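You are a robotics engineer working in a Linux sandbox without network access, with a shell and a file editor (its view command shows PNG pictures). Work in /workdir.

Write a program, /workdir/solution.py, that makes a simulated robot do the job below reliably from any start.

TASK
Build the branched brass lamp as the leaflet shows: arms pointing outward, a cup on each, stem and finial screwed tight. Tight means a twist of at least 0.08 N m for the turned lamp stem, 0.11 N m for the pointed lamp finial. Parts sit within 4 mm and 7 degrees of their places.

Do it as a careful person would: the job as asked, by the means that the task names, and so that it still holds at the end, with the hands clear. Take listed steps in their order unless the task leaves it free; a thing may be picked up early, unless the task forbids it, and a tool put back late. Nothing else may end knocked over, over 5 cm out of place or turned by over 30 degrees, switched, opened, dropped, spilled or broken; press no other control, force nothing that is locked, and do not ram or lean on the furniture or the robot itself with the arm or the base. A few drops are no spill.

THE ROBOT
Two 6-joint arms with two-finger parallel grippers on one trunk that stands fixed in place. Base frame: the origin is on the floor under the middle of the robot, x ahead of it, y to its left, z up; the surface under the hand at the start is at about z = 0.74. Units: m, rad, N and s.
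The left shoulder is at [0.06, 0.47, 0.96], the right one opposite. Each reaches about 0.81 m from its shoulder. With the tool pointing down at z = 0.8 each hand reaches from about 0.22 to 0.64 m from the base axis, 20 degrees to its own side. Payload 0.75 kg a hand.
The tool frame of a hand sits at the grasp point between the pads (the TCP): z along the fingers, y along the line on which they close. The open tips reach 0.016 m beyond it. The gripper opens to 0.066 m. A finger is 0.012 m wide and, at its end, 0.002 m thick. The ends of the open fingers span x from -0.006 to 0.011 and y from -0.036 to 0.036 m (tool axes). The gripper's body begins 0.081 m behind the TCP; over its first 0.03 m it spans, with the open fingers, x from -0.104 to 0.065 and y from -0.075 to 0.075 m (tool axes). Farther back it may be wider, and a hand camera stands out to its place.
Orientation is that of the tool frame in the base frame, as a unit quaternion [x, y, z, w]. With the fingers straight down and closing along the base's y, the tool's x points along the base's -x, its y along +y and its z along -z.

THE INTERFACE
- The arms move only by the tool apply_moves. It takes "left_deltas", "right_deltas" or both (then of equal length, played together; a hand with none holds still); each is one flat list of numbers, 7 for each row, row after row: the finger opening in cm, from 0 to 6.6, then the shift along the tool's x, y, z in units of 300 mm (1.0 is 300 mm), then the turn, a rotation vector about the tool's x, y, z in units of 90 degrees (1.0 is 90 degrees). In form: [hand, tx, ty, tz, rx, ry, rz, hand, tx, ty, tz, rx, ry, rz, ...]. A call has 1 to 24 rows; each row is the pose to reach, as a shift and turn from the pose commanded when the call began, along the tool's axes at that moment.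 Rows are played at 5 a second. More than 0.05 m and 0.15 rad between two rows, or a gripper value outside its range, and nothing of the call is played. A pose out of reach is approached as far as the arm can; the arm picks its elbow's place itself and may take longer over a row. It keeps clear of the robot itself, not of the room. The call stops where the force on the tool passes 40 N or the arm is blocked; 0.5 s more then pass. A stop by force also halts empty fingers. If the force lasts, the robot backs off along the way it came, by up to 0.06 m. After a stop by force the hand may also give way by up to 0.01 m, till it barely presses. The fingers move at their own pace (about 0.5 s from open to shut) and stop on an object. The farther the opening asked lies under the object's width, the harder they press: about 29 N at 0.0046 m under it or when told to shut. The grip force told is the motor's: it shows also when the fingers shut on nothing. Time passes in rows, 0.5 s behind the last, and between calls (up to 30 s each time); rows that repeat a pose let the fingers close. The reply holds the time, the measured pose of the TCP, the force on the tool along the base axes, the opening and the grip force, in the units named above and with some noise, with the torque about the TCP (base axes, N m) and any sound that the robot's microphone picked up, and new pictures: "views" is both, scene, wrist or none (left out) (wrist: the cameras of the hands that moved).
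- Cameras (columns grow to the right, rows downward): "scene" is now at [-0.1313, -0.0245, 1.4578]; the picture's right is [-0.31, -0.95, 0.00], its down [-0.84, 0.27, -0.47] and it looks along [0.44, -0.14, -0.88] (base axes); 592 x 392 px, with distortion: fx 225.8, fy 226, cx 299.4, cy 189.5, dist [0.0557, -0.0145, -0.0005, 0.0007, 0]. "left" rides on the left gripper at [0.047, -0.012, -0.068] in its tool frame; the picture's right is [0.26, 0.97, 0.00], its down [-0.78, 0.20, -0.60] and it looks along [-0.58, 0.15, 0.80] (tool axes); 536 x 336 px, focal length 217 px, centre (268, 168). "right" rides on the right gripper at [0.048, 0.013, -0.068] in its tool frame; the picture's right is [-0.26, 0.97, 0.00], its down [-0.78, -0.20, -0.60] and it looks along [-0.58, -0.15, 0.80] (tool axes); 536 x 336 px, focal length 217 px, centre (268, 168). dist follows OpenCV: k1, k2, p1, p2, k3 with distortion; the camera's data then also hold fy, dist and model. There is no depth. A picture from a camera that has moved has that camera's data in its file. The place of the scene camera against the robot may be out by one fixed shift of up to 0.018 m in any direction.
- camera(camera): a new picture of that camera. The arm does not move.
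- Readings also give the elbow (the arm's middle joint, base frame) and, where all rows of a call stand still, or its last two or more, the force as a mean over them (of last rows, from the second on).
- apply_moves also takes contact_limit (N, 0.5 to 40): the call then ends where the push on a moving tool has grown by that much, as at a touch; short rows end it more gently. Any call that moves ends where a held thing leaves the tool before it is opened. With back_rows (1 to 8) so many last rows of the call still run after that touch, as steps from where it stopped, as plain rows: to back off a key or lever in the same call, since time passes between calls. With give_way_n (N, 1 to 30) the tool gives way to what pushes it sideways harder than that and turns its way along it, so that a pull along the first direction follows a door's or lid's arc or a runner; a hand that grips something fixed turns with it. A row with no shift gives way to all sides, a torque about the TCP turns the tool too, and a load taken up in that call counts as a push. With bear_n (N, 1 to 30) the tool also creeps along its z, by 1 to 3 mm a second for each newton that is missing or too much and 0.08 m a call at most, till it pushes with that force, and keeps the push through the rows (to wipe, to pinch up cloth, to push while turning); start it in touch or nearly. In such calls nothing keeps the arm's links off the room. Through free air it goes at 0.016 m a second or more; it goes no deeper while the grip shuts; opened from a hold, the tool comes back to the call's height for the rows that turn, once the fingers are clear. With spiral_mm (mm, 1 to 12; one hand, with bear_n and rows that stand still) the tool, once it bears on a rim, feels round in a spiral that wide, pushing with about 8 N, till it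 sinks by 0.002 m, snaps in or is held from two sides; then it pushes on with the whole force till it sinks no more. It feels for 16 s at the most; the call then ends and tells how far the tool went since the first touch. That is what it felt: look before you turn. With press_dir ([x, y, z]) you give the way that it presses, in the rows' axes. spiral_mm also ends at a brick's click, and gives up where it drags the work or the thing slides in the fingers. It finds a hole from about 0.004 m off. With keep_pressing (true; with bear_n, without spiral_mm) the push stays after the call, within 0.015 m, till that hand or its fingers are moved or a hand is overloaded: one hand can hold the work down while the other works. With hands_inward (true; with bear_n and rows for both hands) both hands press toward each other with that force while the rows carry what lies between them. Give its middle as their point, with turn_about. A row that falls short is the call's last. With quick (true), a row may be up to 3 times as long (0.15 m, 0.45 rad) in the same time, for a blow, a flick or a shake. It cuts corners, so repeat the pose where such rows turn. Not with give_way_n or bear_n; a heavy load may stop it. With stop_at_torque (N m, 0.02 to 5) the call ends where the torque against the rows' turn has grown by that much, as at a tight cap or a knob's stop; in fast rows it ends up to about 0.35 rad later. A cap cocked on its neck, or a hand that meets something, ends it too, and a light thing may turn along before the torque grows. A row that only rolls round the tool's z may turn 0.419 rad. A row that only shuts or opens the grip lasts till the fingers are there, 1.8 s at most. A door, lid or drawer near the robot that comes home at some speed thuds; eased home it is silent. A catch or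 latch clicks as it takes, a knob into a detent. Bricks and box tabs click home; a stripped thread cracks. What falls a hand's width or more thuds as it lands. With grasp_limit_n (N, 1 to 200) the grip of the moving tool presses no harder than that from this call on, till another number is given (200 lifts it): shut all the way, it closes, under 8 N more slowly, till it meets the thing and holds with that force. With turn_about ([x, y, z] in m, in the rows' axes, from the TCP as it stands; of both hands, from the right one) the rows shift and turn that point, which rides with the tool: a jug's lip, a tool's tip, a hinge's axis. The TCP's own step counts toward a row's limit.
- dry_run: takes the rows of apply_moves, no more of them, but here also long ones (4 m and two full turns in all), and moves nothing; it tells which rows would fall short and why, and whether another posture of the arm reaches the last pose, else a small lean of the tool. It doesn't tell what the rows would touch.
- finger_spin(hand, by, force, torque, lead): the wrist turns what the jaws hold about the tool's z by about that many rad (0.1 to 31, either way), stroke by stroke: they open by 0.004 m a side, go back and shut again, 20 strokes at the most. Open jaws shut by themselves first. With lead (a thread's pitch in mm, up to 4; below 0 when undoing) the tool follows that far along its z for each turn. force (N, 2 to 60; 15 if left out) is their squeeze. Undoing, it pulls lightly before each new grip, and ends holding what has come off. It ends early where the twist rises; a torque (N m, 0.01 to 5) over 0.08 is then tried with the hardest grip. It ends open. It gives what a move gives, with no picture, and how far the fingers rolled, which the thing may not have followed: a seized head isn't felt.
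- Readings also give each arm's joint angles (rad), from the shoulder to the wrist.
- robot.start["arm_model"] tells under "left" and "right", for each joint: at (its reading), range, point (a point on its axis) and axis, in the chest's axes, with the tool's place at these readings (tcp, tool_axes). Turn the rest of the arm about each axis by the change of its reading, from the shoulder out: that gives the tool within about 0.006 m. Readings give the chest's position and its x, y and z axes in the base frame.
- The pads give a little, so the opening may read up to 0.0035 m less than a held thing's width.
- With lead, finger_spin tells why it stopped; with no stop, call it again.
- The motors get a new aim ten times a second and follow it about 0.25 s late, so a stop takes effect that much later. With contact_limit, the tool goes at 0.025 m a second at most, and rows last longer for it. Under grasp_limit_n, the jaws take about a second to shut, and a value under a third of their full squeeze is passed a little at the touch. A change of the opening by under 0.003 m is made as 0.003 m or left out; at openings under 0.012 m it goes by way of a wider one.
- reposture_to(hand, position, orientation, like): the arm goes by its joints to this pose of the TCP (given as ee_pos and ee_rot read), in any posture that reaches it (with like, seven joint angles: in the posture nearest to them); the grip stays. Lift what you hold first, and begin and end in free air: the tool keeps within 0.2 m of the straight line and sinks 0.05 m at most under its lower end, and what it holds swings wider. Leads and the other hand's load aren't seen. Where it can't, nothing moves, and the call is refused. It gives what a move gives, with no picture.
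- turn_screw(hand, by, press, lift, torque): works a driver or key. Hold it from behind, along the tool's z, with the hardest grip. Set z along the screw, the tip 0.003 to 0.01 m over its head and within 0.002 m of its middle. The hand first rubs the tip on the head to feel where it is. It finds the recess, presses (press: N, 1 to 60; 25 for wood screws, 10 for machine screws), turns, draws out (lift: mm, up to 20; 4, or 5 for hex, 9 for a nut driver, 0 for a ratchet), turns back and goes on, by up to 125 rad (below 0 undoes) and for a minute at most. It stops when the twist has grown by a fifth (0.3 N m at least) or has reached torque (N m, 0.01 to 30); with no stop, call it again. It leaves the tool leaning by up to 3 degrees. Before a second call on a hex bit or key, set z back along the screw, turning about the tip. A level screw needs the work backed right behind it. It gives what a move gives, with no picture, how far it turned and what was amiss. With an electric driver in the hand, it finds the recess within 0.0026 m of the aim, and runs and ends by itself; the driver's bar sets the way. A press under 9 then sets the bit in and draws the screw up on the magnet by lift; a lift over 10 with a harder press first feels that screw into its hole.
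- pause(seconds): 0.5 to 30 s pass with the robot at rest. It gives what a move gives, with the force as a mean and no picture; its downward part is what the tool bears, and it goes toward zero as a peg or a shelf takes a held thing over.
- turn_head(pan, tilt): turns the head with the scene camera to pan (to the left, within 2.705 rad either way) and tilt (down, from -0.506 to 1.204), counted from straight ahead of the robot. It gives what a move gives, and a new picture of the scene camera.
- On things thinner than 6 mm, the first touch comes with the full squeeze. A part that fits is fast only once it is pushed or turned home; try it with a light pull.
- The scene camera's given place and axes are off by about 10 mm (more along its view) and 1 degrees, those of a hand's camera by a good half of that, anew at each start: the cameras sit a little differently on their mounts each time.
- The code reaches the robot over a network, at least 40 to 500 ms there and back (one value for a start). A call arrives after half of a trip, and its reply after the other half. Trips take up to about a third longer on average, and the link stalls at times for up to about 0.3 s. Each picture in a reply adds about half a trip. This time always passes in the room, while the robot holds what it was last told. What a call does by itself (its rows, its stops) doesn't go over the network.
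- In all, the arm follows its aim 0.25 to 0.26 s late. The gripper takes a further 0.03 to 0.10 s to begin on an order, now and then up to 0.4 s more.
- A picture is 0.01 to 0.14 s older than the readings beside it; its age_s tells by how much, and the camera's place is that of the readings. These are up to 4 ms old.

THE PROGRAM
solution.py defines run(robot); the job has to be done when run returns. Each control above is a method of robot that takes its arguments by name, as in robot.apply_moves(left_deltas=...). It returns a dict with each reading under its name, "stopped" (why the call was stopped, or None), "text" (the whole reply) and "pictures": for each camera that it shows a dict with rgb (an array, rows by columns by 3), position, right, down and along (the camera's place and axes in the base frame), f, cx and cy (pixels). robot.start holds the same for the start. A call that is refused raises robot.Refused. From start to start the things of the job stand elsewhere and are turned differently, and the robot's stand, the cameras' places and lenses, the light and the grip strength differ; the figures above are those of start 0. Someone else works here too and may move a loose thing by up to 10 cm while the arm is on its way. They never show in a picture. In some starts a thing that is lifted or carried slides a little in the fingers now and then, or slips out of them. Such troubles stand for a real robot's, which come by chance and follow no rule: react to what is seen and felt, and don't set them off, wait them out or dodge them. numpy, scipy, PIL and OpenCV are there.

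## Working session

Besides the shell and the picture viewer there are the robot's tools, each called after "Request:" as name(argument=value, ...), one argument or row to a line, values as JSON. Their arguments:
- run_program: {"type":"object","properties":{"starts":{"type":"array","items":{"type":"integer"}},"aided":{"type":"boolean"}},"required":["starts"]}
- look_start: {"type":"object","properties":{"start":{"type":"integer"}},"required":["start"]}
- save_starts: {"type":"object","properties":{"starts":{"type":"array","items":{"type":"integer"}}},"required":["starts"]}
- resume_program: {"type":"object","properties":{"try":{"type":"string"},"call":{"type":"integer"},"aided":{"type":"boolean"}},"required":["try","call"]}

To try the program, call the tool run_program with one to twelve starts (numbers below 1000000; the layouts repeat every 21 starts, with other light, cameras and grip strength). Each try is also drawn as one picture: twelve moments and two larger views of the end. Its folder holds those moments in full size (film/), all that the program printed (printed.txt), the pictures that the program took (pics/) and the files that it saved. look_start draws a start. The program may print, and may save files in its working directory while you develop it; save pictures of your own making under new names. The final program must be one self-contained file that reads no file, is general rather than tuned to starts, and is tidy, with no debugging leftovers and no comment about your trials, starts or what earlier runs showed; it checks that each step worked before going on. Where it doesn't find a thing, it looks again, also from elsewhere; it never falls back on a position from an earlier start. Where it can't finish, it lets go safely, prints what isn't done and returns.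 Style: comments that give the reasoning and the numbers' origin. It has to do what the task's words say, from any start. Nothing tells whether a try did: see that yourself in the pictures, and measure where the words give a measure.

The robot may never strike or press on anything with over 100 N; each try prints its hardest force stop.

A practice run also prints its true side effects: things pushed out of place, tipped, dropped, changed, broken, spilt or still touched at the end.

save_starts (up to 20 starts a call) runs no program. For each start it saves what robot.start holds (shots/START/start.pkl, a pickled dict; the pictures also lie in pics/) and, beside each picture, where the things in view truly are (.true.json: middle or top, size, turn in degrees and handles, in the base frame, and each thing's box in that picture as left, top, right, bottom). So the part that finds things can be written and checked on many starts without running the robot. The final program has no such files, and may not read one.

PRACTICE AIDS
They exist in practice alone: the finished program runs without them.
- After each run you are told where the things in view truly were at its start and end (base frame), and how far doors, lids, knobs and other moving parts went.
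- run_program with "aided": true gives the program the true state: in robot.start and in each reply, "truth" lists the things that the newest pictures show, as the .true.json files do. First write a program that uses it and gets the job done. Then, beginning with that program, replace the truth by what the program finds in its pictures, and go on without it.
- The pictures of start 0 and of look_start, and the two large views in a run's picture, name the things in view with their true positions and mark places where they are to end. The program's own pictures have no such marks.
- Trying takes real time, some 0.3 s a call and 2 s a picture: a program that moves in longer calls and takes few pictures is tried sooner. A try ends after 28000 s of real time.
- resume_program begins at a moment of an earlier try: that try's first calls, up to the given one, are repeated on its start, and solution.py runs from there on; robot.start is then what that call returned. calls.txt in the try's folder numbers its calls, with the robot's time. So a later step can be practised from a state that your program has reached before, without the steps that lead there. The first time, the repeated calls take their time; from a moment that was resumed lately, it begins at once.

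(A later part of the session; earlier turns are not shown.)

```bash
cd /workdir/dev; cat p3_shape.py p4_see.py
```

```text
# ----------------------------------------------------------------------------
# Shapes: stacks of rings. All sizes are in mm, measured in close pictures of the things.
# ----------------------------------------------------------------------------

def turned(profile, corners=40, at=(0, 0), phase=0.0):
    """Rings round an upright axis, one for each (radius, height) of the profile."""
    r, z = np.array(profile, float).T[:, :, None]
    a = phase + np.arange(corners) * 2 * np.pi / corners
    return np.stack([at[0] + r * np.cos(a), at[1] + r * np.sin(a), z + 0 * a], -1)


def squared(profile, at=(0, 0), phase=0.0):
    return turned(np.array(profile) * [2**0.5, 1], 4, at, phase + np.pi / 4)


def block(*levels):
    """One rectangular ring for each (x from, x to, y from, y to, height)."""
    return np.array([[(x0, y0, z), (x1, y0, z), (x1, y1, z), (x0, y1, z)] for x0, x1, y0, y1, z in levels], float)


class Shape:
    """A solid of stacked rings, each stack closed at both ends. `plain` stacks hide things but draw no edges.
    `period` is the turn about z after which it looks the same (0: round); `tint` is its colour."""

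    def __init__(self, *stacks, plain=(), period=2 * np.pi, tint="brass"):
        self.period, self.tint = period, tint
        self.stacks = [rings * MM for rings in (*stacks, *plain)]
        faces, edges, sides = [], [], []
        for number, rings in enumerate(self.stacks):
            rings = np.array([rings[0] * 0 + rings[0].mean(0), *rings, rings[-1] * 0 + rings[-1].mean(0)])
            following = np.roll(rings, -1, 1)
            quads = np.stack([rings[:-1], following[:-1], following[1:], rings[1:]], 2)
            index = sum(map(len, faces)) + np.arange(quads[..., 0, 0].size).reshape(quads.shape[:2])
            faces.append(quads.reshape(-1, 4, 3))
            if number < len(stacks):
                edges += [quads[:, :, 1:3].reshape(-1, 2, 3), quads[1:, :, :2].reshape(-1, 2, 3)]
                sides += [np.c_[index.ravel(), np.roll(index, -1, 1).ravel()], np.c_[index[:-1].ravel(), index[1:].ravel()]]
        self.faces, self.edges, self.sides = map(np.concatenate, (faces, edges, sides))
        area = np.cross(self.faces[:, 2] - self.faces[:, 0], self.faces[:, 3] - self.faces[:, 1]) / 2
        self.normals = unit(area)
        self.creased = self.normals[self.sides].prod(1).sum(1) < np.cos(50 * DEG)

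        # Points spread evenly over the surface stand for the solid where clearances are judged.
        size = np.linalg.norm(area, axis=1)
        chance = np.random.default_rng(0)
        count = int(np.clip(size.sum() / (4 * MM) ** 2, 300, 3000))
        a, b, c, d = self.faces[chance.choice(len(size), count, p=size / size.sum())].transpose(1, 0, 2)
        u, v = chance.random((2, count, 1))
        self.cloud = (a + (b - a) * u) * (1 - v) + (d + (c - d) * u) * v
        self.low, self.high = self.faces.min((0, 1)), self.faces.max((0, 1))
        self.middle = (self.low + self.high) / 2
        self.radius = np.linalg.norm(self.faces - self.middle, axis=2).max()

    def facing(self, eye):
        return ((eye - self.faces[:, 0]) * self.normals).sum(1) > 0

    def contour(self, eye, spacing):
        """Points `spacing` rad apart on the silhouette and on the creases that face the eye:
        their places, the edges' directions, the ways out of the solid, and which are silhouette."""
        front = self.facing(eye)[self.sides]
        rim = front[:, 0] != front[:, 1]
        drawn = np.flatnonzero(rim | (self.creased & front.all(1)))
        a, b = self.edges[drawn].transpose(1, 0, 2)
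        length = np.linalg.norm(unit(a - eye) - unit(b - eye), axis=1)
        end = np.cumsum(length)
        at = np.arange(spacing / 2, length.sum(), spacing)
        k = np.searchsorted(end, at)
        points = b[k] + (a - b)[k] * ((end[k] - at) / length[k])[:, None]
        return points, (b - a)[k], self.normals[self.sides[drawn[k]]].sum(1), rim[drawn[k]]

    def hides(self, eye, points):
        """Which points lie over 1.2 mm behind one of the faces."""
        rays, far = unit(points - eye), np.linalg.norm(points - eye, axis=1) - 1.2 * MM
        hidden = np.linalg.norm(np.cross(rays, self.middle - eye), axis=1) < self.radius
        if hidden.any():
            quads = self.faces[self.facing(eye)] - eye
            a, b, c = np.concatenate([quads[:, :3], quads[:, [0, 2, 3]]]).transpose(1, 0, 2)
            walls = np.cross(b, a), np.cross(c, b), np.cross(a, c)
            volume = (walls[0] * c).sum(1)
            u, v, w = (rays[hidden] @ wall.T for wall in walls)
            inside = (u > 0) & (v > 0) & (w > 0) & (volume > 1e-14)
            hidden[hidden] = (inside & ((u + v + w) * far[hidden, None] > volume)).any(1)
        return hidden


TABLE = 0.74
TRAY_FLOOR = 5 * MM
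SOCKET_RADIUS = 22 * MM
HUB_TOP = 76 * MM
PIN = np.array([64, 0, 20]) * MM  # where a cup sits on an arm
SHOULDER_HEIGHT = 67 * MM  # of the stem, where the dish sits
DISH_HEIGHT = 22 * MM


def foot_shape():
    sockets = [squared([(7.55, 52), (7.55, 75.8), (4.2, 75.8), (4.2, 56)], SOCKET_RADIUS / MM * heading(a), a)
               for a in np.arange(3) * 120 * DEG]
    return Shape(turned([(64, 0), (64, 5)], 60), turned([(14.5, 54), (14.5, 76)]),
                 turned([(3.85, 70), (3.85, 86), (2.85, 87)], 20), *sockets,
                 plain=[turned([(50, 4), (28, 24), (10, 42), (10, 55)], 20)], period=120 * DEG)


def arm_shape():
    """The origin is on the tenon's axis under the collar, and x points to the pin."""
    line = np.array([(-0.2, 4), (6, 11.75), (15, 14.15), (25, 11.65), (35, 3.95), (48, -0.45), (58.4, 2.15), (64.2, 9), (64, 14)])
    way = np.r_[0, np.cumsum(np.linalg.norm(np.diff(line, axis=0), axis=1))]
    curve, at = CubicSpline(way, line), np.linspace(0, way[-1], 22)
    (x, z), (dx, dz) = curve(at).T, unit(curve(at, 1)).T
    section = np.array([(4.85, 4.15), (4.25, 4.75), (-4.25, 4.75), (-4.85, 4.15)])
    bar = np.stack([np.c_[x + out * dz, y + 0 * x, z - out * dx] for out, y in np.r_[section, -section]], 1)
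    return Shape(bar, squared([(3, -19), (3.9, -18), (3.9, 0), (5.7, 0), (5.7, 8)]),
                 turned([(5, 12.5), (13, 17), (13, 20), (3.8, 20), (3.8, 29), (2.8, 30)], 32, (64, 0)))


def dish_shape():
    rings = turned([(12, 0), (34.9, 4.8), (40, 13.8), (38, 13.8), (34.2, 7.2), (10.7, 3.8), (10.7, 21.3), (10, 22),
                    (4.3, 22), (4.3, 8)], 60)
    spouts = np.exp(-(wrap(np.arange(60) * 5 * 2 * np.pi / 60) / 0.96) ** 2)
    rings[2:4, :, :2] *= 1 + 3 / 40 * spouts[:, None]
    return Shape(rings, period=72 * DEG)


def tray_shape(half_width, *rails):
    """220 long, with a wall 4 thick and 12 high, and corners of radius 14."""
    a = np.add.outer(np.arange(4), np.linspace(0, 1, 5)).ravel() * np.pi / 2
    corners = np.repeat([(1, 1), (-1, 1), (-1, -1), (1, -1)], 5, 0) * [110 - 14, half_width - 14]
    rings = [np.c_[corners + (14 - inset) * np.c_[np.cos(a), np.sin(a)], z + 0 * a]
             for inset, z in ((0.5, 0), (0, 12), (3.8, 12), (4.3, 5))]
    rails = [block((x0, x1, -75, 75, 5), (x0, x1, -75, 75, top)) for x0, x1, top in rails]
    return Shape(np.array(rings), *rails, tint="wood")


def fingers_shape(width):
    """The two fingertips in the tool frame; farther back the fingers only hide things."""
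    def both(*levels):
        half = width / MM / 2
        return [block(*[(x0, x1, *sorted([side * (half + y0), side * (half + y1)]), z) for x0, x1, y0, y1, z in levels])
                for side in (1, -1)]
    tips = both((-14.5, 16, 3.4, 16.9, -20), (-2.2, 7.8, 0, 1.8, 15.8))
    return Shape(*tips, plain=both((-30, 26, 6, 36, -62), (-27, 22, 4, 22, -40), (-14.5, 16, 3.4, 16.9, -20)), tint="dark")


FOOT, ARM, DISH = foot_shape(), arm_shape(), dish_shape()
STEM = Shape(turned([(12.3, 0), (12.4, 3), (6.9, 18.1), (12.25, 25.9), (12.5, 40.6), (12.2, 44.7), (6.9, 51.6), (7.4, 58.4),
                     (12.3, 64), (12.5, 67), (3.85, 67), (3.85, 99), (2.85, 100)]), period=0)
FINIAL = Shape(turned([(11.3, 0), (11.3, 3.1), (6.1, 16.25), (11.3, 20.9), (11.5, 32.7), (5.9, 43), (0.9, 54)]), period=0)
CUP = Shape(turned([(13.2, 0), (13.3, 2.5), (9.7, 7.85), (10.8, 11.7), (21.3, 18.1), (24.3, 30), (22.5, 30), (20.5, 23),
                    (16, 17), (8, 13)]), period=0)
ARM_TRAY = tray_shape(100, (-7, 15, 27), (46, 58, 22))
STEM_TRAY = tray_shape(85)


# ----------------------------------------------------------------------------
# Fitting shapes to a hand camera's picture
# ----------------------------------------------------------------------------

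class Picture:
    """A picture, prepared for finding edges. `free` marks what the fingers don't cover."""

    def __init__(self, shot):
        self.focal, self.centre = shot["f"], np.array([shot["cx"], shot["cy"]]) - 0.5
        self.soft = cv2.GaussianBlur(shot["rgb"].astype(np.float32), (0, 0), 0.7)
        self.free = np.ones(self.soft.shape[:2], bool)
        # Ratios of colours hardly change with the light. Yellowness reads about 0.05 on the table,
        # 0.25 on the trays and 0.5 or more on brass; the fingers are dark and not reddish.
        red, green, blue = np.log(self.soft + 12).transpose(2, 0, 1)
        yellow, light = 2 * green - red - blue, self.soft.mean(2)
        self.features = np.stack([np.sqrt(light + 4) / 8, 1.2 * yellow, 0.6 * (blue - red)], -1)
        self.tints = {"brass": np.clip((yellow - 0.2) / 0.3, 0, 1), "wood": np.clip((yellow - 0.1) / 0.12, 0, 1),
                      "dark": np.clip((0.45 - red + blue) / 0.2, 0, 1) * np.clip((140 - light) / 40, 0, 1)}
        # How strongly an edge runs in each of 8 directions, once sharp and once spread for coarse searches.
        dx, dy = (cv2.Sobel(self.features, cv2.CV_32F, *order) / 8 for order in ((1, 0), (0, 1)))
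        across = [np.linalg.norm(dx * float(np.cos(a)) + dy * float(np.sin(a)), axis=2) for a in np.arange(8) * np.pi / 8]
        ridges = [np.clip((across[k] - across[k - 4] - 0.008) / 0.04, 0, 1) for k in range(8)]
        self.ridges = [np.array([cv2.GaussianBlur(cv2.dilate(r, np.ones((wide, wide))), (0, 0), blur) for r in ridges])
                       for wide, blur in ((1, 0.8), (3, 2.0))]

    def project(self, points):
        return points[..., :2] / np.maximum(points[..., 2:], 4 * MM) * self.focal + self.centre

    def cells(self, pixels):
        """Row and column of each pixel, and whether it is in the picture and not covered."""
        rows, columns = self.free.shape
        u, v = np.moveaxis(np.rint(pixels).astype(int), -1, 0)
        cell = np.clip(v, 0, rows - 1), np.clip(u, 0, columns - 1)
        return cell, (u > 2) & (u < columns - 3) & (v > 2) & (v < rows - 3) & self.free[cell]

    def covered(self, shapes, margin):
        """The pixels that these (shape, pose in the camera's frame) cover."""
        mask = np.zeros(self.free.shape, np.uint8)
        for shape, T in shapes:
            for rings in shape.stacks:
                points = carry(T, rings.reshape(-1, 3))
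                if points[:, 2].max() > 10 * MM:
                    cv2.fillConvexPoly(mask, cv2.convexHull(np.rint(self.project(points)).astype(np.int32)), 1)
        return cv2.dilate(mask, np.ones((2 * margin + 1,) * 2)) > 0

    def seek(self, pixels, normals, reach):
        """How far along its normal the best edge lies from each pixel, and how clear that edge is (0 to 1)."""
        steps = np.arange(-reach - 2, reach + 2.1, 0.5)
        beside = np.array([-1, 0, 1])[:, None] * (normals[:, ::-1] * [1, -1])[:, None, None]
        grid = (pixels[:, None, None] + steps[:, None, None] * normals[:, None, None] + beside).astype(np.float32)

        def change(image):
            values = cv2.remap(image, grid.reshape(len(grid), -1, 2), None, cv2.INTER_LINEAR, borderMode=cv2.BORDER_REPLICATE)
            values = values.reshape(*grid.shape[:3], 3).mean(2)
            return values[:, 2:] - values[:, :-2]

        steps, each = steps[1:-1], np.arange(len(pixels))
        slope = np.linalg.norm(change(self.features), axis=2)
        peaks = (slope[:, 3:-3] >= slope[:, 2:-4]) & (slope[:, 3:-3] > slope[:, 4:-2])
        merit = np.minimum(slope[:, 3:-3], 0.15) * peaks * np.exp(-0.5 * (steps[3:-3] / (0.6 * reach)) ** 2)
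        k = merit.argmax(1) + 3
        clear = np.clip((slope[each, k] - 0.02) / 0.06, 0, 1) * (merit.max(1) > 0)
        # Logarithms pull an edge toward its dark side, so its exact place is taken from the plain colours.
        near = change(self.soft)[each[:, None], k[:, None] + np.arange(-3, 4)]
        near = (near * unit(near[:, 3:4])).sum(2)
        j = near[:, 1:-1].argmax(1) + 1
        a, b, c = near[each, j - 1], near[each, j], near[each, j + 1]
        return steps[k + j - 3] + np.clip(0.25 * (a - c) / np.minimum(a - 2 * b + c, -1e-9), -0.5, 0.5), clear


class Outline:
    """The edge points of a shape at pose T in the camera's frame that neither it nor the others hide."""

    def __init__(self, picture, shape, T, others):
        points, along, outward, rim = shape.contour(inverse(T)[:3, 3], 3 / picture.focal)
        seen = picture.cells(picture.project(carry(T, points)))[1] & (carry(T, points)[:, 2] > 20 * MM)
        if shape.tint == "dark":
            seen &= rim & (points[:, 2] > -19 * MM)
        for other, U in ((shape, T), *others):
            seen[seen] = ~other.hides(inverse(U)[:3, 3], carry(inverse(U) @ T, points[seen]))
        self.picture, self.shape, self.T = picture, shape, T
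        self.points, self.rim = points[seen], rim[seen]
        ahead = carry(T, self.points)
        plane = np.cross(ahead, along[seen] @ T[:3, :3].T)
        plane *= np.where((plane @ T[:3, :3] * outward[seen]).sum(1) < 0, -1, 1)[:, None]
        plane /= np.linalg.norm(plane[:, :2], axis=1, keepdims=True) + 1e-15
        self.pixels, self.normals = picture.project(ahead), plane[:, :2]
        # By how many pixels each point crosses its edge for a shift and turn of the shape in its own frame.
        pull = plane @ T[:3, :3] * picture.focal / ahead[:, 2:]
        self.slopes = np.c_[pull, np.cross(self.points, pull) * [1, 1, shape.period > 0]]

    def scores(self, twists, coarse):
        """How well the outline, moved by each twist, lies on edges with the shape's colour on their inner side."""
        some = slice(None, None, len(self.points) // 130 + 1)
        points, normals, picture = self.points[some], self.normals[some], self.picture
        turns = twists[:, None, 3:] * [1, 1, self.shape.period > 0]
        pixels = picture.project(carry(self.T, points + twists[:, None, :3] + np.cross(turns, points)))
        cell, free = picture.cells(pixels)
        direction = np.rint(np.arctan2(normals[:, 1], normals[:, 0]) / np.pi * 8).astype(int) % 8
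        inner, outer = (picture.tints[self.shape.tint][picture.cells(pixels + side * (2 + 2 * coarse) * normals)[0]]
                        for side in (-1, 1))
        return ((picture.ridges[int(coarse)][(direction, *cell)] + (inner - outer) * self.rim[some]) * free).mean(1)


class Fit:
    """Where a shape is in a picture, given a guess T with covariance `doubt` (in the shape's frame).
    `match` is the share of its outline that lies on edges; `weight` and `pull` are the curvature and
    slope of the misfit at the found pose."""

    def __init__(self, picture, shape, T, doubt, others=(), seed=0):
        self.T, self.match, self.count = T, 0.0, 0
        line = Outline(picture, shape, T, others)
        if len(line.points) < 20:
            return
        self.T = T @ twist(self.search(line, doubt, seed))
        prior = np.linalg.inv(4 * doubt + 1e-9 * np.eye(6))
        for reach in (4, 3, 2, 2):
            line = Outline(picture, shape, self.T, others)
            if len(line.points) < 20:
                return
            gaps, clear = picture.seek(line.pixels, line.normals, reach)
            # Blur and glare swell or shrink a whole silhouette by some 0.3 pixels: a seventh unknown.
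            slopes, step = np.c_[line.slopes, line.rim], np.zeros(7)
            known = np.pad(prior, (0, 1)) + np.diag([0] * 6 + [1 / 0.3**2])
            astray = np.r_[prior @ untwist(inverse(T) @ self.T), 0]
            for _ in range(5):
                trust = clear / (1 + ((gaps - slopes @ step) / (0.3 * reach)) ** 2)
                # Neighbouring points err alike, so an outline counts as 60 points of 0.7 pixels at most.
                # A tray's wall has faint edges some 2 pixels apart, which are easily taken for each other.
                trust *= min(1, 60 / (trust.sum() + 1e-9)) / (2.5 if shape.tint == "wood" else 0.7) ** 2
                weight, pull = slopes.T * trust @ slopes, slopes.T * trust @ gaps
                step = np.linalg.solve(weight + known, pull - astray)
            self.T = self.T @ twist(step[:6])
        swell = weight[:6, 6] / (weight[6, 6] + known[6, 6])
        self.weight = weight[:6, :6] - np.outer(swell, weight[6, :6])
        self.pull = pull[:6] - swell * pull[6] - self.weight @ step[:6]
        self.match = np.mean(clear * (abs(gaps - slopes @ step) < 1))
        self.count = len(line.points)

    @staticmethod
    def search(line, doubt, seed):
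        """Tries twists drawn from the doubt, then ever closer round the best ones."""
        values, axes = np.linalg.eigh(doubt)
        spread = axes * np.sqrt(np.maximum(values, 0))
        pixels = np.sqrt(np.mean(np.sum((line.slopes @ spread) ** 2, 1)))
        chance, best, scale = np.random.default_rng(seed), np.zeros((1, 6)), 1.3
        while pixels * scale > 0.6:
            tried = np.r_[best, best[np.arange(1200) % len(best)] + scale * chance.normal(size=(1200, 6))]
            merit = line.scores(tried @ spread.T, pixels * scale > 3) - 0.004 * (tried**2).sum(1)
            best, scale = tried[np.argsort(-merit)[:10]], scale * 0.45
        return spread @ best[0]


MATCHED = 0.45  # a thing that is there matches 0.6 to 0.95 of its outline, bare wood under 0.3
FOUND = 0.6  # a wide search has more chances to err, so it asks for more
SURE = 0.78  # no wrong pose matches as well as this


def best_fit(picture, shape, T, doubt, others):
    """A fit that isn't sure is tried again. The foot's disc matches at any turn, so its sockets are tried all round."""
    fit = Fit(picture, shape, T, doubt, others)
    for seed in (1, 2, 3):
        if fit.count and fit.match < SURE:
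            fit = max(fit, Fit(picture, shape, T, doubt, others, seed), key=lambda fit: fit.match)
    if shape is FOOT and 0.3 < fit.match < SURE and fit.count > 120:
        other = max((Fit(picture, shape, fit.T @ upright([0, 0, 0], yaw * DEG), spread(1, 1, 0.5, 4), others)
                     for yaw in range(-55, 60, 10)), key=lambda fit: fit.match)
        if other.match > max(fit.match + 0.06, FOUND):
            return other
    return fit


def likely_poses(picture, shape, poses, others, count):
    """Of many poses in the camera's frame, a few different ones at which the shape covers most of its
    own colour, leaving out the pixels that other things account for."""
    tint = picture.tints[shape.tint] * ~picture.covered([o for o in others if o[0].tint == shape.tint], 1)
    cell, free = picture.cells(picture.project(shape.cloud[:40] @ poses[:, :3, :3].transpose(0, 2, 1) + poses[:, None, :3, 3]))
    merit = (tint[cell] * free).sum(1) / (free.sum(1) + 6) * (free.mean(1) > 0.7)
    marks = shape.cloud[:6] @ poses[:, :3, :3].transpose(0, 2, 1) + poses[:, None, :3, 3]
    chosen = []
    while len(chosen) < count and merit.max() > 0.3:
        chosen.append(merit.argmax())
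        merit[np.linalg.norm(marks - marks[chosen[-1]], axis=2).max(1) < 0.3 * shape.radius] = 0
    return poses[chosen]


# ----------------------------------------------------------------------------
# What is known of the scene: one Kalman filter over the arms' errors and the things' poses
# ----------------------------------------------------------------------------

def adjoint(T):
    """Carries a small shift and turn from T's frame to its parent's."""
    R = T[:3, :3]
    return np.block([[R, np.cross(T[:3, 3], R.T).T], [np.zeros((3, 3)), R]])


def spread(level, height, tilt, yaw):
    """The covariance of a pose along the room's axes, from deviations in mm and degrees."""
    return np.diag(np.r_[np.array([level, level, height]) * MM, np.array([tilt, tilt, yaw]) * DEG] ** 2)


def along_own_axes(T, doubt):
    axes = np.kron(np.eye(2), T[:3, :3])
    return axes.T @ doubt @ axes


class Thing:
    """It rests in the room (parent None), on another thing or in a hand; `local` is its pose there."""

    def __init__(self, name, shape):
        self.name, self.shape = name, shape
        self.parent = self.local = self.slots = None

    @property
    def pose(self):
        return self.local if self.parent is None else self.parent.pose @ self.local

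    @property
    def place(self):
        return self.pose[:3, 3]


JOINT_DOUBT = np.array([2, 1.5, 1.5, 3.5, 2.5, 3.5]) * DEG  # fixed offsets; the tool is told to be 2 to 6 degrees off
FLEX_DOUBT = np.array([0.1, 0.12, 0.12, 0.25, 0.25, 0.25]) * DEG  # what changes with posture and load
MOUNT_DOUBT = np.r_[np.array([3.5, 3.5, 7]) * MM, np.full(3, 0.4 * DEG)]  # a camera on its hand


class Scene:
    """For each arm the state holds joint offsets, flex and the camera's mount; for each thing, its pose."""

    def __init__(self, arms, things):
        self.arms, self.things = arms, things
        blocks = np.arange(18 * len(arms) + 6 * len(things)).reshape(-1, 6)
        self.doubt = np.zeros((blocks.size,) * 2)
        for arm, slots in zip(arms, blocks.reshape(-1, 3, 6)):
            arm.slots = slots
            self.doubt[slots.ravel(), slots.ravel()] = np.r_[JOINT_DOUBT, FLEX_DOUBT, MOUNT_DOUBT] ** 2
        for thing, slots in zip(things, blocks[3 * len(arms):]):
            thing.slots = slots

    def put(self, thing, parent, T, doubt):
        """Forgets where the thing was, and takes it to be at T (in the room) with this doubt."""
        thing.parent, thing.local = parent, T if parent is None else inverse(parent.pose) @ T
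        self.doubt[thing.slots] = self.doubt[:, thing.slots] = 0
        self.loosen(thing, doubt)

    def loosen(self, thing, doubt):
        self.doubt[np.ix_(thing.slots, thing.slots)] += along_own_axes(thing.pose, doubt)

    def sway(self, node):
        """How a hand or thing moves in the room when the state changes."""
        if isinstance(node, Arm):
            moves = np.zeros((6, len(self.doubt)))
            moves[:, node.slots[0]] = moves[:, node.slots[1]] = adjoint(node.pose) @ jacobian(node.side, node.reading + node.offset)
            return moves
        moves = np.zeros((6, len(self.doubt))) if node.parent is None else self.sway(node.parent)
        moves[:, node.slots] += adjoint(node.pose)
        return moves

    def expected(self, arm, node):
        """The pose in this arm's camera, and how it moves in its own frame when the state changes."""
        camera, moves = arm.pose @ arm.mount, self.sway(node) - self.sway(arm)
        moves[:, arm.slots[2]] -= adjoint(camera)
        return inverse(camera) @ node.pose, adjoint(inverse(node.pose)) @ moves

    def shift(self, change):
        for arm in self.arms:
            offset, flex, mount = change[arm.slots]
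            arm.offset, arm.flex, arm.mount = arm.offset + offset + flex, arm.flex + flex, arm.mount @ twist(mount)
        for thing in self.known():
            thing.local = thing.local @ twist(change[thing.slots])

    def learn(self, arm, node, fit):
        """Takes a fit into the state. First errors are large, so the step is linearised three times."""
        total = np.zeros(len(self.doubt))
        for _ in range(3):
            T, moves = self.expected(arm, node)
            gain = self.doubt @ moves.T @ np.linalg.inv(np.eye(6) + fit.weight @ moves @ self.doubt @ moves.T)
            wanted = gain @ (fit.weight @ (untwist(inverse(T) @ fit.T) + moves @ total) + fit.pull)
            self.shift(wanted - total)
            total = wanted
        self.doubt = self.doubt - gain @ fit.weight @ moves @ self.doubt
        self.doubt = (self.doubt + self.doubt.T) / 2

    def known(self):
        return [thing for thing in self.things if thing.local is not None]

    def around(self, arm, but=None):
        back = inverse(arm.pose @ arm.mount)
        return [(thing.shape, back @ thing.pose) for thing in self.known() if thing is not but]

    def picture(self, arm, calibrate=False):
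        """A new picture. With `calibrate`, the open fingers in it tell how the camera sits on the hand."""
        picture = Picture(arm.snap())
        # Flex found in one posture says ever less about others: it fades over about a radian of travel.
        kept, slots = np.exp(-np.linalg.norm(arm.reading - arm.last_seen)), arm.slots[1]
        arm.last_seen, arm.offset, arm.flex = arm.reading, arm.offset - (1 - kept) * arm.flex, kept * arm.flex
        self.doubt[slots] *= kept
        self.doubt[:, slots] *= kept
        self.doubt[slots, slots] += (1 - kept**2) * FLEX_DOUBT**2
        fingers = fingers_shape(arm.width)
        if calibrate:
            T, moves = self.expected(arm, arm)
            fit = Fit(picture, fingers, T, moves @ self.doubt @ moves.T)
            if fit.match < MATCHED:
                raise Trouble(f"the {arm.side} camera doesn't make out its fingers")
            self.learn(arm, arm, fit)
        picture.free = ~picture.covered([(fingers, inverse(arm.mount))], 4)
        return picture

    def check(self, arm, picture, thing):
        """Whether the picture shows the thing about where it is believed to be; if so, learns from it."""
        T, moves = self.expected(arm, thing)
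        doubt = moves @ self.doubt @ moves.T + spread(0.5, 0.5, 0.3, 0.3)
        fit = best_fit(picture, thing.shape, T, doubt, self.around(arm, thing))
        if fit.match < (FOUND if thing.shape is FOOT else MATCHED):
            return False
        step = untwist(inverse(T) @ fit.T)
        turned_by = spread(0, 0, 0, step[5] / DEG * (thing.shape is FOOT and abs(step[5]) > 5 * DEG))
        # The fit's own doubt counts too, since a picture says little about some directions.
        if step @ np.linalg.solve(doubt + turned_by + np.linalg.inv(fit.weight + np.linalg.inv(4 * doubt)), step) > 6**2:
            return False
        self.loosen(thing, turned_by)
        self.learn(arm, thing, fit)
        return True

    def hunt(self, arm, picture, thing, poses, doubt):
        """Looks for the thing near all these poses in the room; if it is found, it is put there."""
        camera, others = arm.pose @ arm.mount, self.around(arm, thing)
        tried = []
        for T in likely_poses(picture, thing.shape, inverse(camera) @ poses, others, 12):
            # The arm's errors tilt the table and change its height, which slides the thing along the line of sight.
            U = camera @ T
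            moves = adjoint(pose(-U[:3, 3])) @ self.sway(arm)
            unsure = np.diag(moves @ self.doubt @ moves.T + doubt)
            sight = np.r_[(U - camera)[:3, 3] / (U - camera)[2, 3], 0, 0, 0]
            wide = along_own_axes(U, spread(5, 0, 0, 7) + np.diag(unsure * [0, 0, 0, 1, 1, 0]) + np.outer(sight, sight) * unsure[2])
            fit = Fit(picture, thing.shape, T, wide, others)
            tried.append((fit.match * fit.count / (fit.count + 20), T, wide))
        fits = [(best_fit(picture, thing.shape, T, wide, others), T) for _, T, wide in sorted(tried, key=lambda t: -t[0])[:3]]
        fit, T = max(fits, key=lambda found: found[0].match * found[0].count / (found[0].count + 20), default=(None, None))
        if fit is None or fit.match < FOUND:
            return False
        self.put(thing, None, camera @ T @ upright([0, 0, 0], untwist(inverse(T) @ fit.T)[5]), spread(50, 0, 0, 30) + doubt)
        self.learn(arm, thing, fit)
        return True
```

```bash
cd /workdir/dev; cat p5_room.py dbg.py sum.sh mk.sh
```

```text
# ----------------------------------------------------------------------------
# Keeping clear of things
# ----------------------------------------------------------------------------

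def hand_boxes(width):
    """The hand as boxes (lower corner, upper corner) in the tool frame."""
    half = width / MM / 2
    finger = [(-4, 9, 0, 4, 9, 16), (-8, 11, 1, 9, -3, 9), (-14, 16, 2, 16, -20, -3), (-27, 21, 3, 22, -70, -20)]
    boxes = [(x0, x1, *sorted([side * (half + y0), side * (half + y1)]), z0, z1)
             for x0, x1, y0, y1, z0, z1 in finger for side in (1, -1)]
    boxes += [(-22, 22, -75, 75, -95, -70),  # the rail that the fingers run on
              (22, 68, -40, 40, -130, -62),  # the camera
              (-104, 45, -50, 50, -140, -92),  # the motor and its bracket
              (-50, 50, -50, 50, -250, -140)]  # the wrist
    return np.reshape(boxes, (-1, 3, 2)).transpose(0, 2, 1) * MM


class Room:
    """Distances from a hand, and what it holds, to the table and to a cloud of points."""
    FAR = 30 * MM

    def __init__(self, cloud, width, held=None, local=None):
        self.cloud = cloud
        self.bodies = [(np.eye(4), hand_boxes(width))]
        if held is not None:
            self.bodies.append((local, np.array([[held.low, held.high]])))

    def at(self, T):
        gap = self.FAR
        for local, boxes in self.bodies:
            U = T @ local
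            middle, half = boxes.mean(1), (boxes[:, 1] - boxes[:, 0]) / 2
            lowest = (carry(U, middle)[:, 2] - half @ abs(U[2, :3])).min()
            points = carry(inverse(U), self.cloud[self.cloud[:, 2] > lowest - self.FAR])
            points = points[((points > boxes.min((0, 1)) - self.FAR) & (points < boxes.max((0, 1)) + self.FAR)).all(1)]
            outside = abs(points[:, None] - middle) - half
            apart = np.linalg.norm(np.maximum(outside, 0), axis=2) + np.minimum(outside.max(2), 0)
            gap = min(gap, lowest - TABLE, apart.min(initial=gap))
        return gap


def drawn_in(arm, T):
    """The pose, brought toward the shoulder as far as the arm needs."""
    inward = unit((SHOULDER[arm.side] - T[:3, 3]) * [1, 1, 0])
    for distance in np.arange(0, 0.25, 0.01):
        if arm.reaches(pose(inward * distance) @ T, bend=0.4):
            return pose(inward * distance) @ T
    return T


def best_route(arm, goal, room):
    """The shortest of a few routes (straight, over the top, round by the shoulder's side) that keeps clear."""
    start, best = arm.pose, None
    routes = [[goal]]
    for height in max(start[2, 3], goal[2, 3]) + np.array([0, 0.03, 0.06, 0.1, 0.15]):
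        first, last = (drawn_in(arm, raised(T, height - T[2, 3])) for T in (start, goal))
        aside = pose((first + last)[:3, 3] / 2 + 0.1 * unit((SHOULDER[arm.side] - last[:3, 3]) * [1, 1, 0]), first[:3, :3])
        routes += [[first, last, goal], [first, aside, last, goal]]
    # The arm cuts corners and sags by some mm, so a route should be 20 mm clear, or as clear as its ends.
    ends = room.at(start), room.at(goal)
    for route in routes:
        try:
            path = [forward(arm.side, q + arm.offset) for a, b in zip([start] + route, route) for q in arm.line(a, b, 15 * MM)]
        except Trouble:
            continue
        away = [np.linalg.norm(np.array(path)[:, :3, 3] - T[:3, 3], axis=1) for T in (start, goal)]
        wanted = np.minimum(20 * MM, np.minimum(ends[0] + 0.3 * away[0], ends[1] + 0.3 * away[1]))
        gaps = np.array([room.at(T) for T in path])
        cost = len(path) + 8 * max(0, (wanted - gaps).max()) / MM
        if gaps.min() > min(5 * MM, *ends) - 1.5 * MM and (best is None or cost < best[0]):
            best = cost, route
            if (wanted - gaps).max() < MM:
                break
    if best is None:
        raise Trouble(f"the {arm.side} hand has no free way to {np.round(goal[:3, 3], 3)}")
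    return best[1]


import pickle, time, traceback
np.set_printoptions(precision=1,suppress=True,linewidth=170)
_out=print; _F=open('dbg.txt','w')
def print(*a,**k): _out(*a,**k,file=_F,flush=True)
LOG=[]; T0=time.process_time(); STATE={}
_call=Link.call
def _logcall(s,name,**k):
    o=_call(s,name,**k); LOG.append((name,k,o)); STATE['truth']=o.get('truth') or STATE.get('truth')
    ex=[l for l in o['text'].split('\n') if l and not l.startswith(('left','right','time','chest','head','picture','Pic'))]
    if o.get('stopped') or any('sound' in l or 'heard' in l or 'allow' in l or 'short' in l for l in ex): print(f'  #{len(LOG)} {name}',(o.get('stopped') or '')[:70],' | '.join(ex)[:200])
    return o
Link.call=_logcall
_Fit=Fit.__init__
def _fit(s,*a,**k): _Fit(s,*a,**k); STATE['fit']=s; STATE.setdefault('all',[]).append(s)
_best=best_fit
def best_fit(*a): STATE['fit']=_best(*a); return STATE['fit']
Fit.__init__=_fit
KEY={'foot':'foot','stem':'turned','dish':'dish','finial':'finial','arm':'curved','cup':'cup','arm tray':'arm tray','stem tray':'stem tray'}
def truth_of(t):
    c=carry(t.pose,t.shape.middle); L=[x for x in STATE.get('truth') or [] if KEY[t.name.rstrip(' 123')] in x['name']]
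    if not L: return ''
    x=min(L,key=lambda x:np.linalg.norm(c-x['centre'])); return f" err{(c-x['centre'])*1e3} tilt {x['tilt']}"+(f" yaw{wrap(bearing(t.pose[:3,0])/DEG-x['yaw']-90,120):.0f}" if t.shape is FOOT else '')
_pic=Scene.picture
def _picture(s,arm,calibrate=False):
    N=arm.mount; STATE['pics']=STATE.get('pics',[]); p=_pic(s,arm,calibrate)
    STATE['pics'].append(dict(call=len(LOG),side=arm.side,width=arm.width,mount=arm.mount,items=[]))
    print(f"#{len(LOG)} pic{len(STATE['pics'])-1} {arm.side[0]} t{arm.link.reply['time']:.0f} at{arm.pose[:3,3]*1e3} w{arm.width*1e3:.1f} F{arm.link.reply[arm.side+'_ft_force']}",f"mount{untwist(inverse(N)@arm.mount)[:3]*1e3} {STATE['fit'].match:.2f}" if calibrate else '')
    return p
Scene.picture=_picture
def _after(s,arm,t,ok,T,tag):
    f=STATE['fit']; d=untwist(inverse(T)@f.T)*np.repeat([1e3,1/DEG],3) if T is not None else ''
    STATE['pics'][-1]['items'].append((t.name,f.T if tag=='check' or t.local is None else inverse(arm.pose@arm.mount)@t.pose,ok))
    rel=''
    if ok and getattr(t,'base',None) and t.base.local is not None and np.linalg.norm(t.place-t.goal[:3,3])<0.06:
        e=inverse(t.goal)@t.pose; rel=f" SEAT{t.goal[:3,:3].T@t.astray*1e3}{turn_of(e[:3,:3])/DEG if t.shape is ARM else e[:2,2]/DEG}"
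    print(f"     {tag} {t.name} {'ok' if ok else 'NO'} m{f.match:.2f} n{f.count} d{d}{truth_of(t) if ok else ''}{rel}")
_check,_hunt=Scene.check,Scene.hunt
def check(s,arm,p,t):
    T=s.expected(arm,t)[0]; ok=_check(s,arm,p,t); _after(s,arm,t,ok,T,'check'); return ok
def hunt(s,arm,p,t,*a):
    STATE['all']=[]; ok=_hunt(s,arm,p,t,*a); STATE['fit']=max(STATE['all']+[STATE['fit']][:not STATE['all']],key=lambda f:f.match*f.count/(f.count+20)); _after(s,arm,t,ok,None,'hunt'); return ok
Scene.check,Scene.hunt=check,hunt
def traced(cls,name,show=False):
    f=getattr(cls,name)
    def g(s,*a,**k):
        if not show: print(f"== #{len(LOG)} {name}",*[x.name for x in a if isinstance(x,Thing)],f'cpu{time.process_time()-T0:.0f}')
        r=f(s,*a,**k)
        if show: print(f'   {name} ->',r)
        return r
    setattr(cls,name,g)
for n in ('survey','shift','pick','insert','screw','find','inspect','press','recover','review','lower'):
    if hasattr(Job,n): traced(Job,n)
traced(Job,'twist_felt',True)
def run(robot):
    job=Job(robot); STATE['job']=job
    try: globals().get('main',lambda j:j.run() if hasattr(j,'run') else j.build())(job)
    except Exception: print(traceback.format_exc(limit=-3)[-700:]); _out(traceback.format_exc(limit=-1)[-200:])
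    finally:
        print('offsets',job.left.offset/DEG,job.right.offset/DEG,'calls',len(LOG),'pics',len(STATE.get('pics',[])),f'cpu{time.process_time()-T0:.0f}')
        pickle.dump(dict(start=robot.start,log=LOG,pics=STATE.get('pics')),open('dbg.pkl','wb'))
# sum.sh file from-pattern [to-pattern]: compact view
awk -v pat="$2" -v to="${3:-@@@}" 'on&&$0~to{exit} $0~pat{on=1} on' $1 | sed 's/  */ /g; s/\[ /[/g; s/ \]/]/g' | awk '/^#[0-9]+ pic/{f=$0; sub(/.*F\[/,"",f); sub(/\].*/,"",f); printf "\n%s %s F%s", $1,$2,f; first=1; next} /^ (check|hunt)/{ if(first||$0~/ NO /){sub(/^ check/,""); sub(/ n[0-9]+ d\[[^]]*\]/,""); if($0~/SEAT/) sub(/ err\[[^]]*\]/,""); printf " |%s",$0}; first=0; next} {printf "\n%s",$0}' | cut -c1-150
cd /workdir/dev; cat p1_geom.py p2_arm.py p3_shape.py p4_see.py p5_room.py p6_job.py "$@" > ../solution.py; python3 -c "import ast;ast.parse(open('../solution.py').read())"
```

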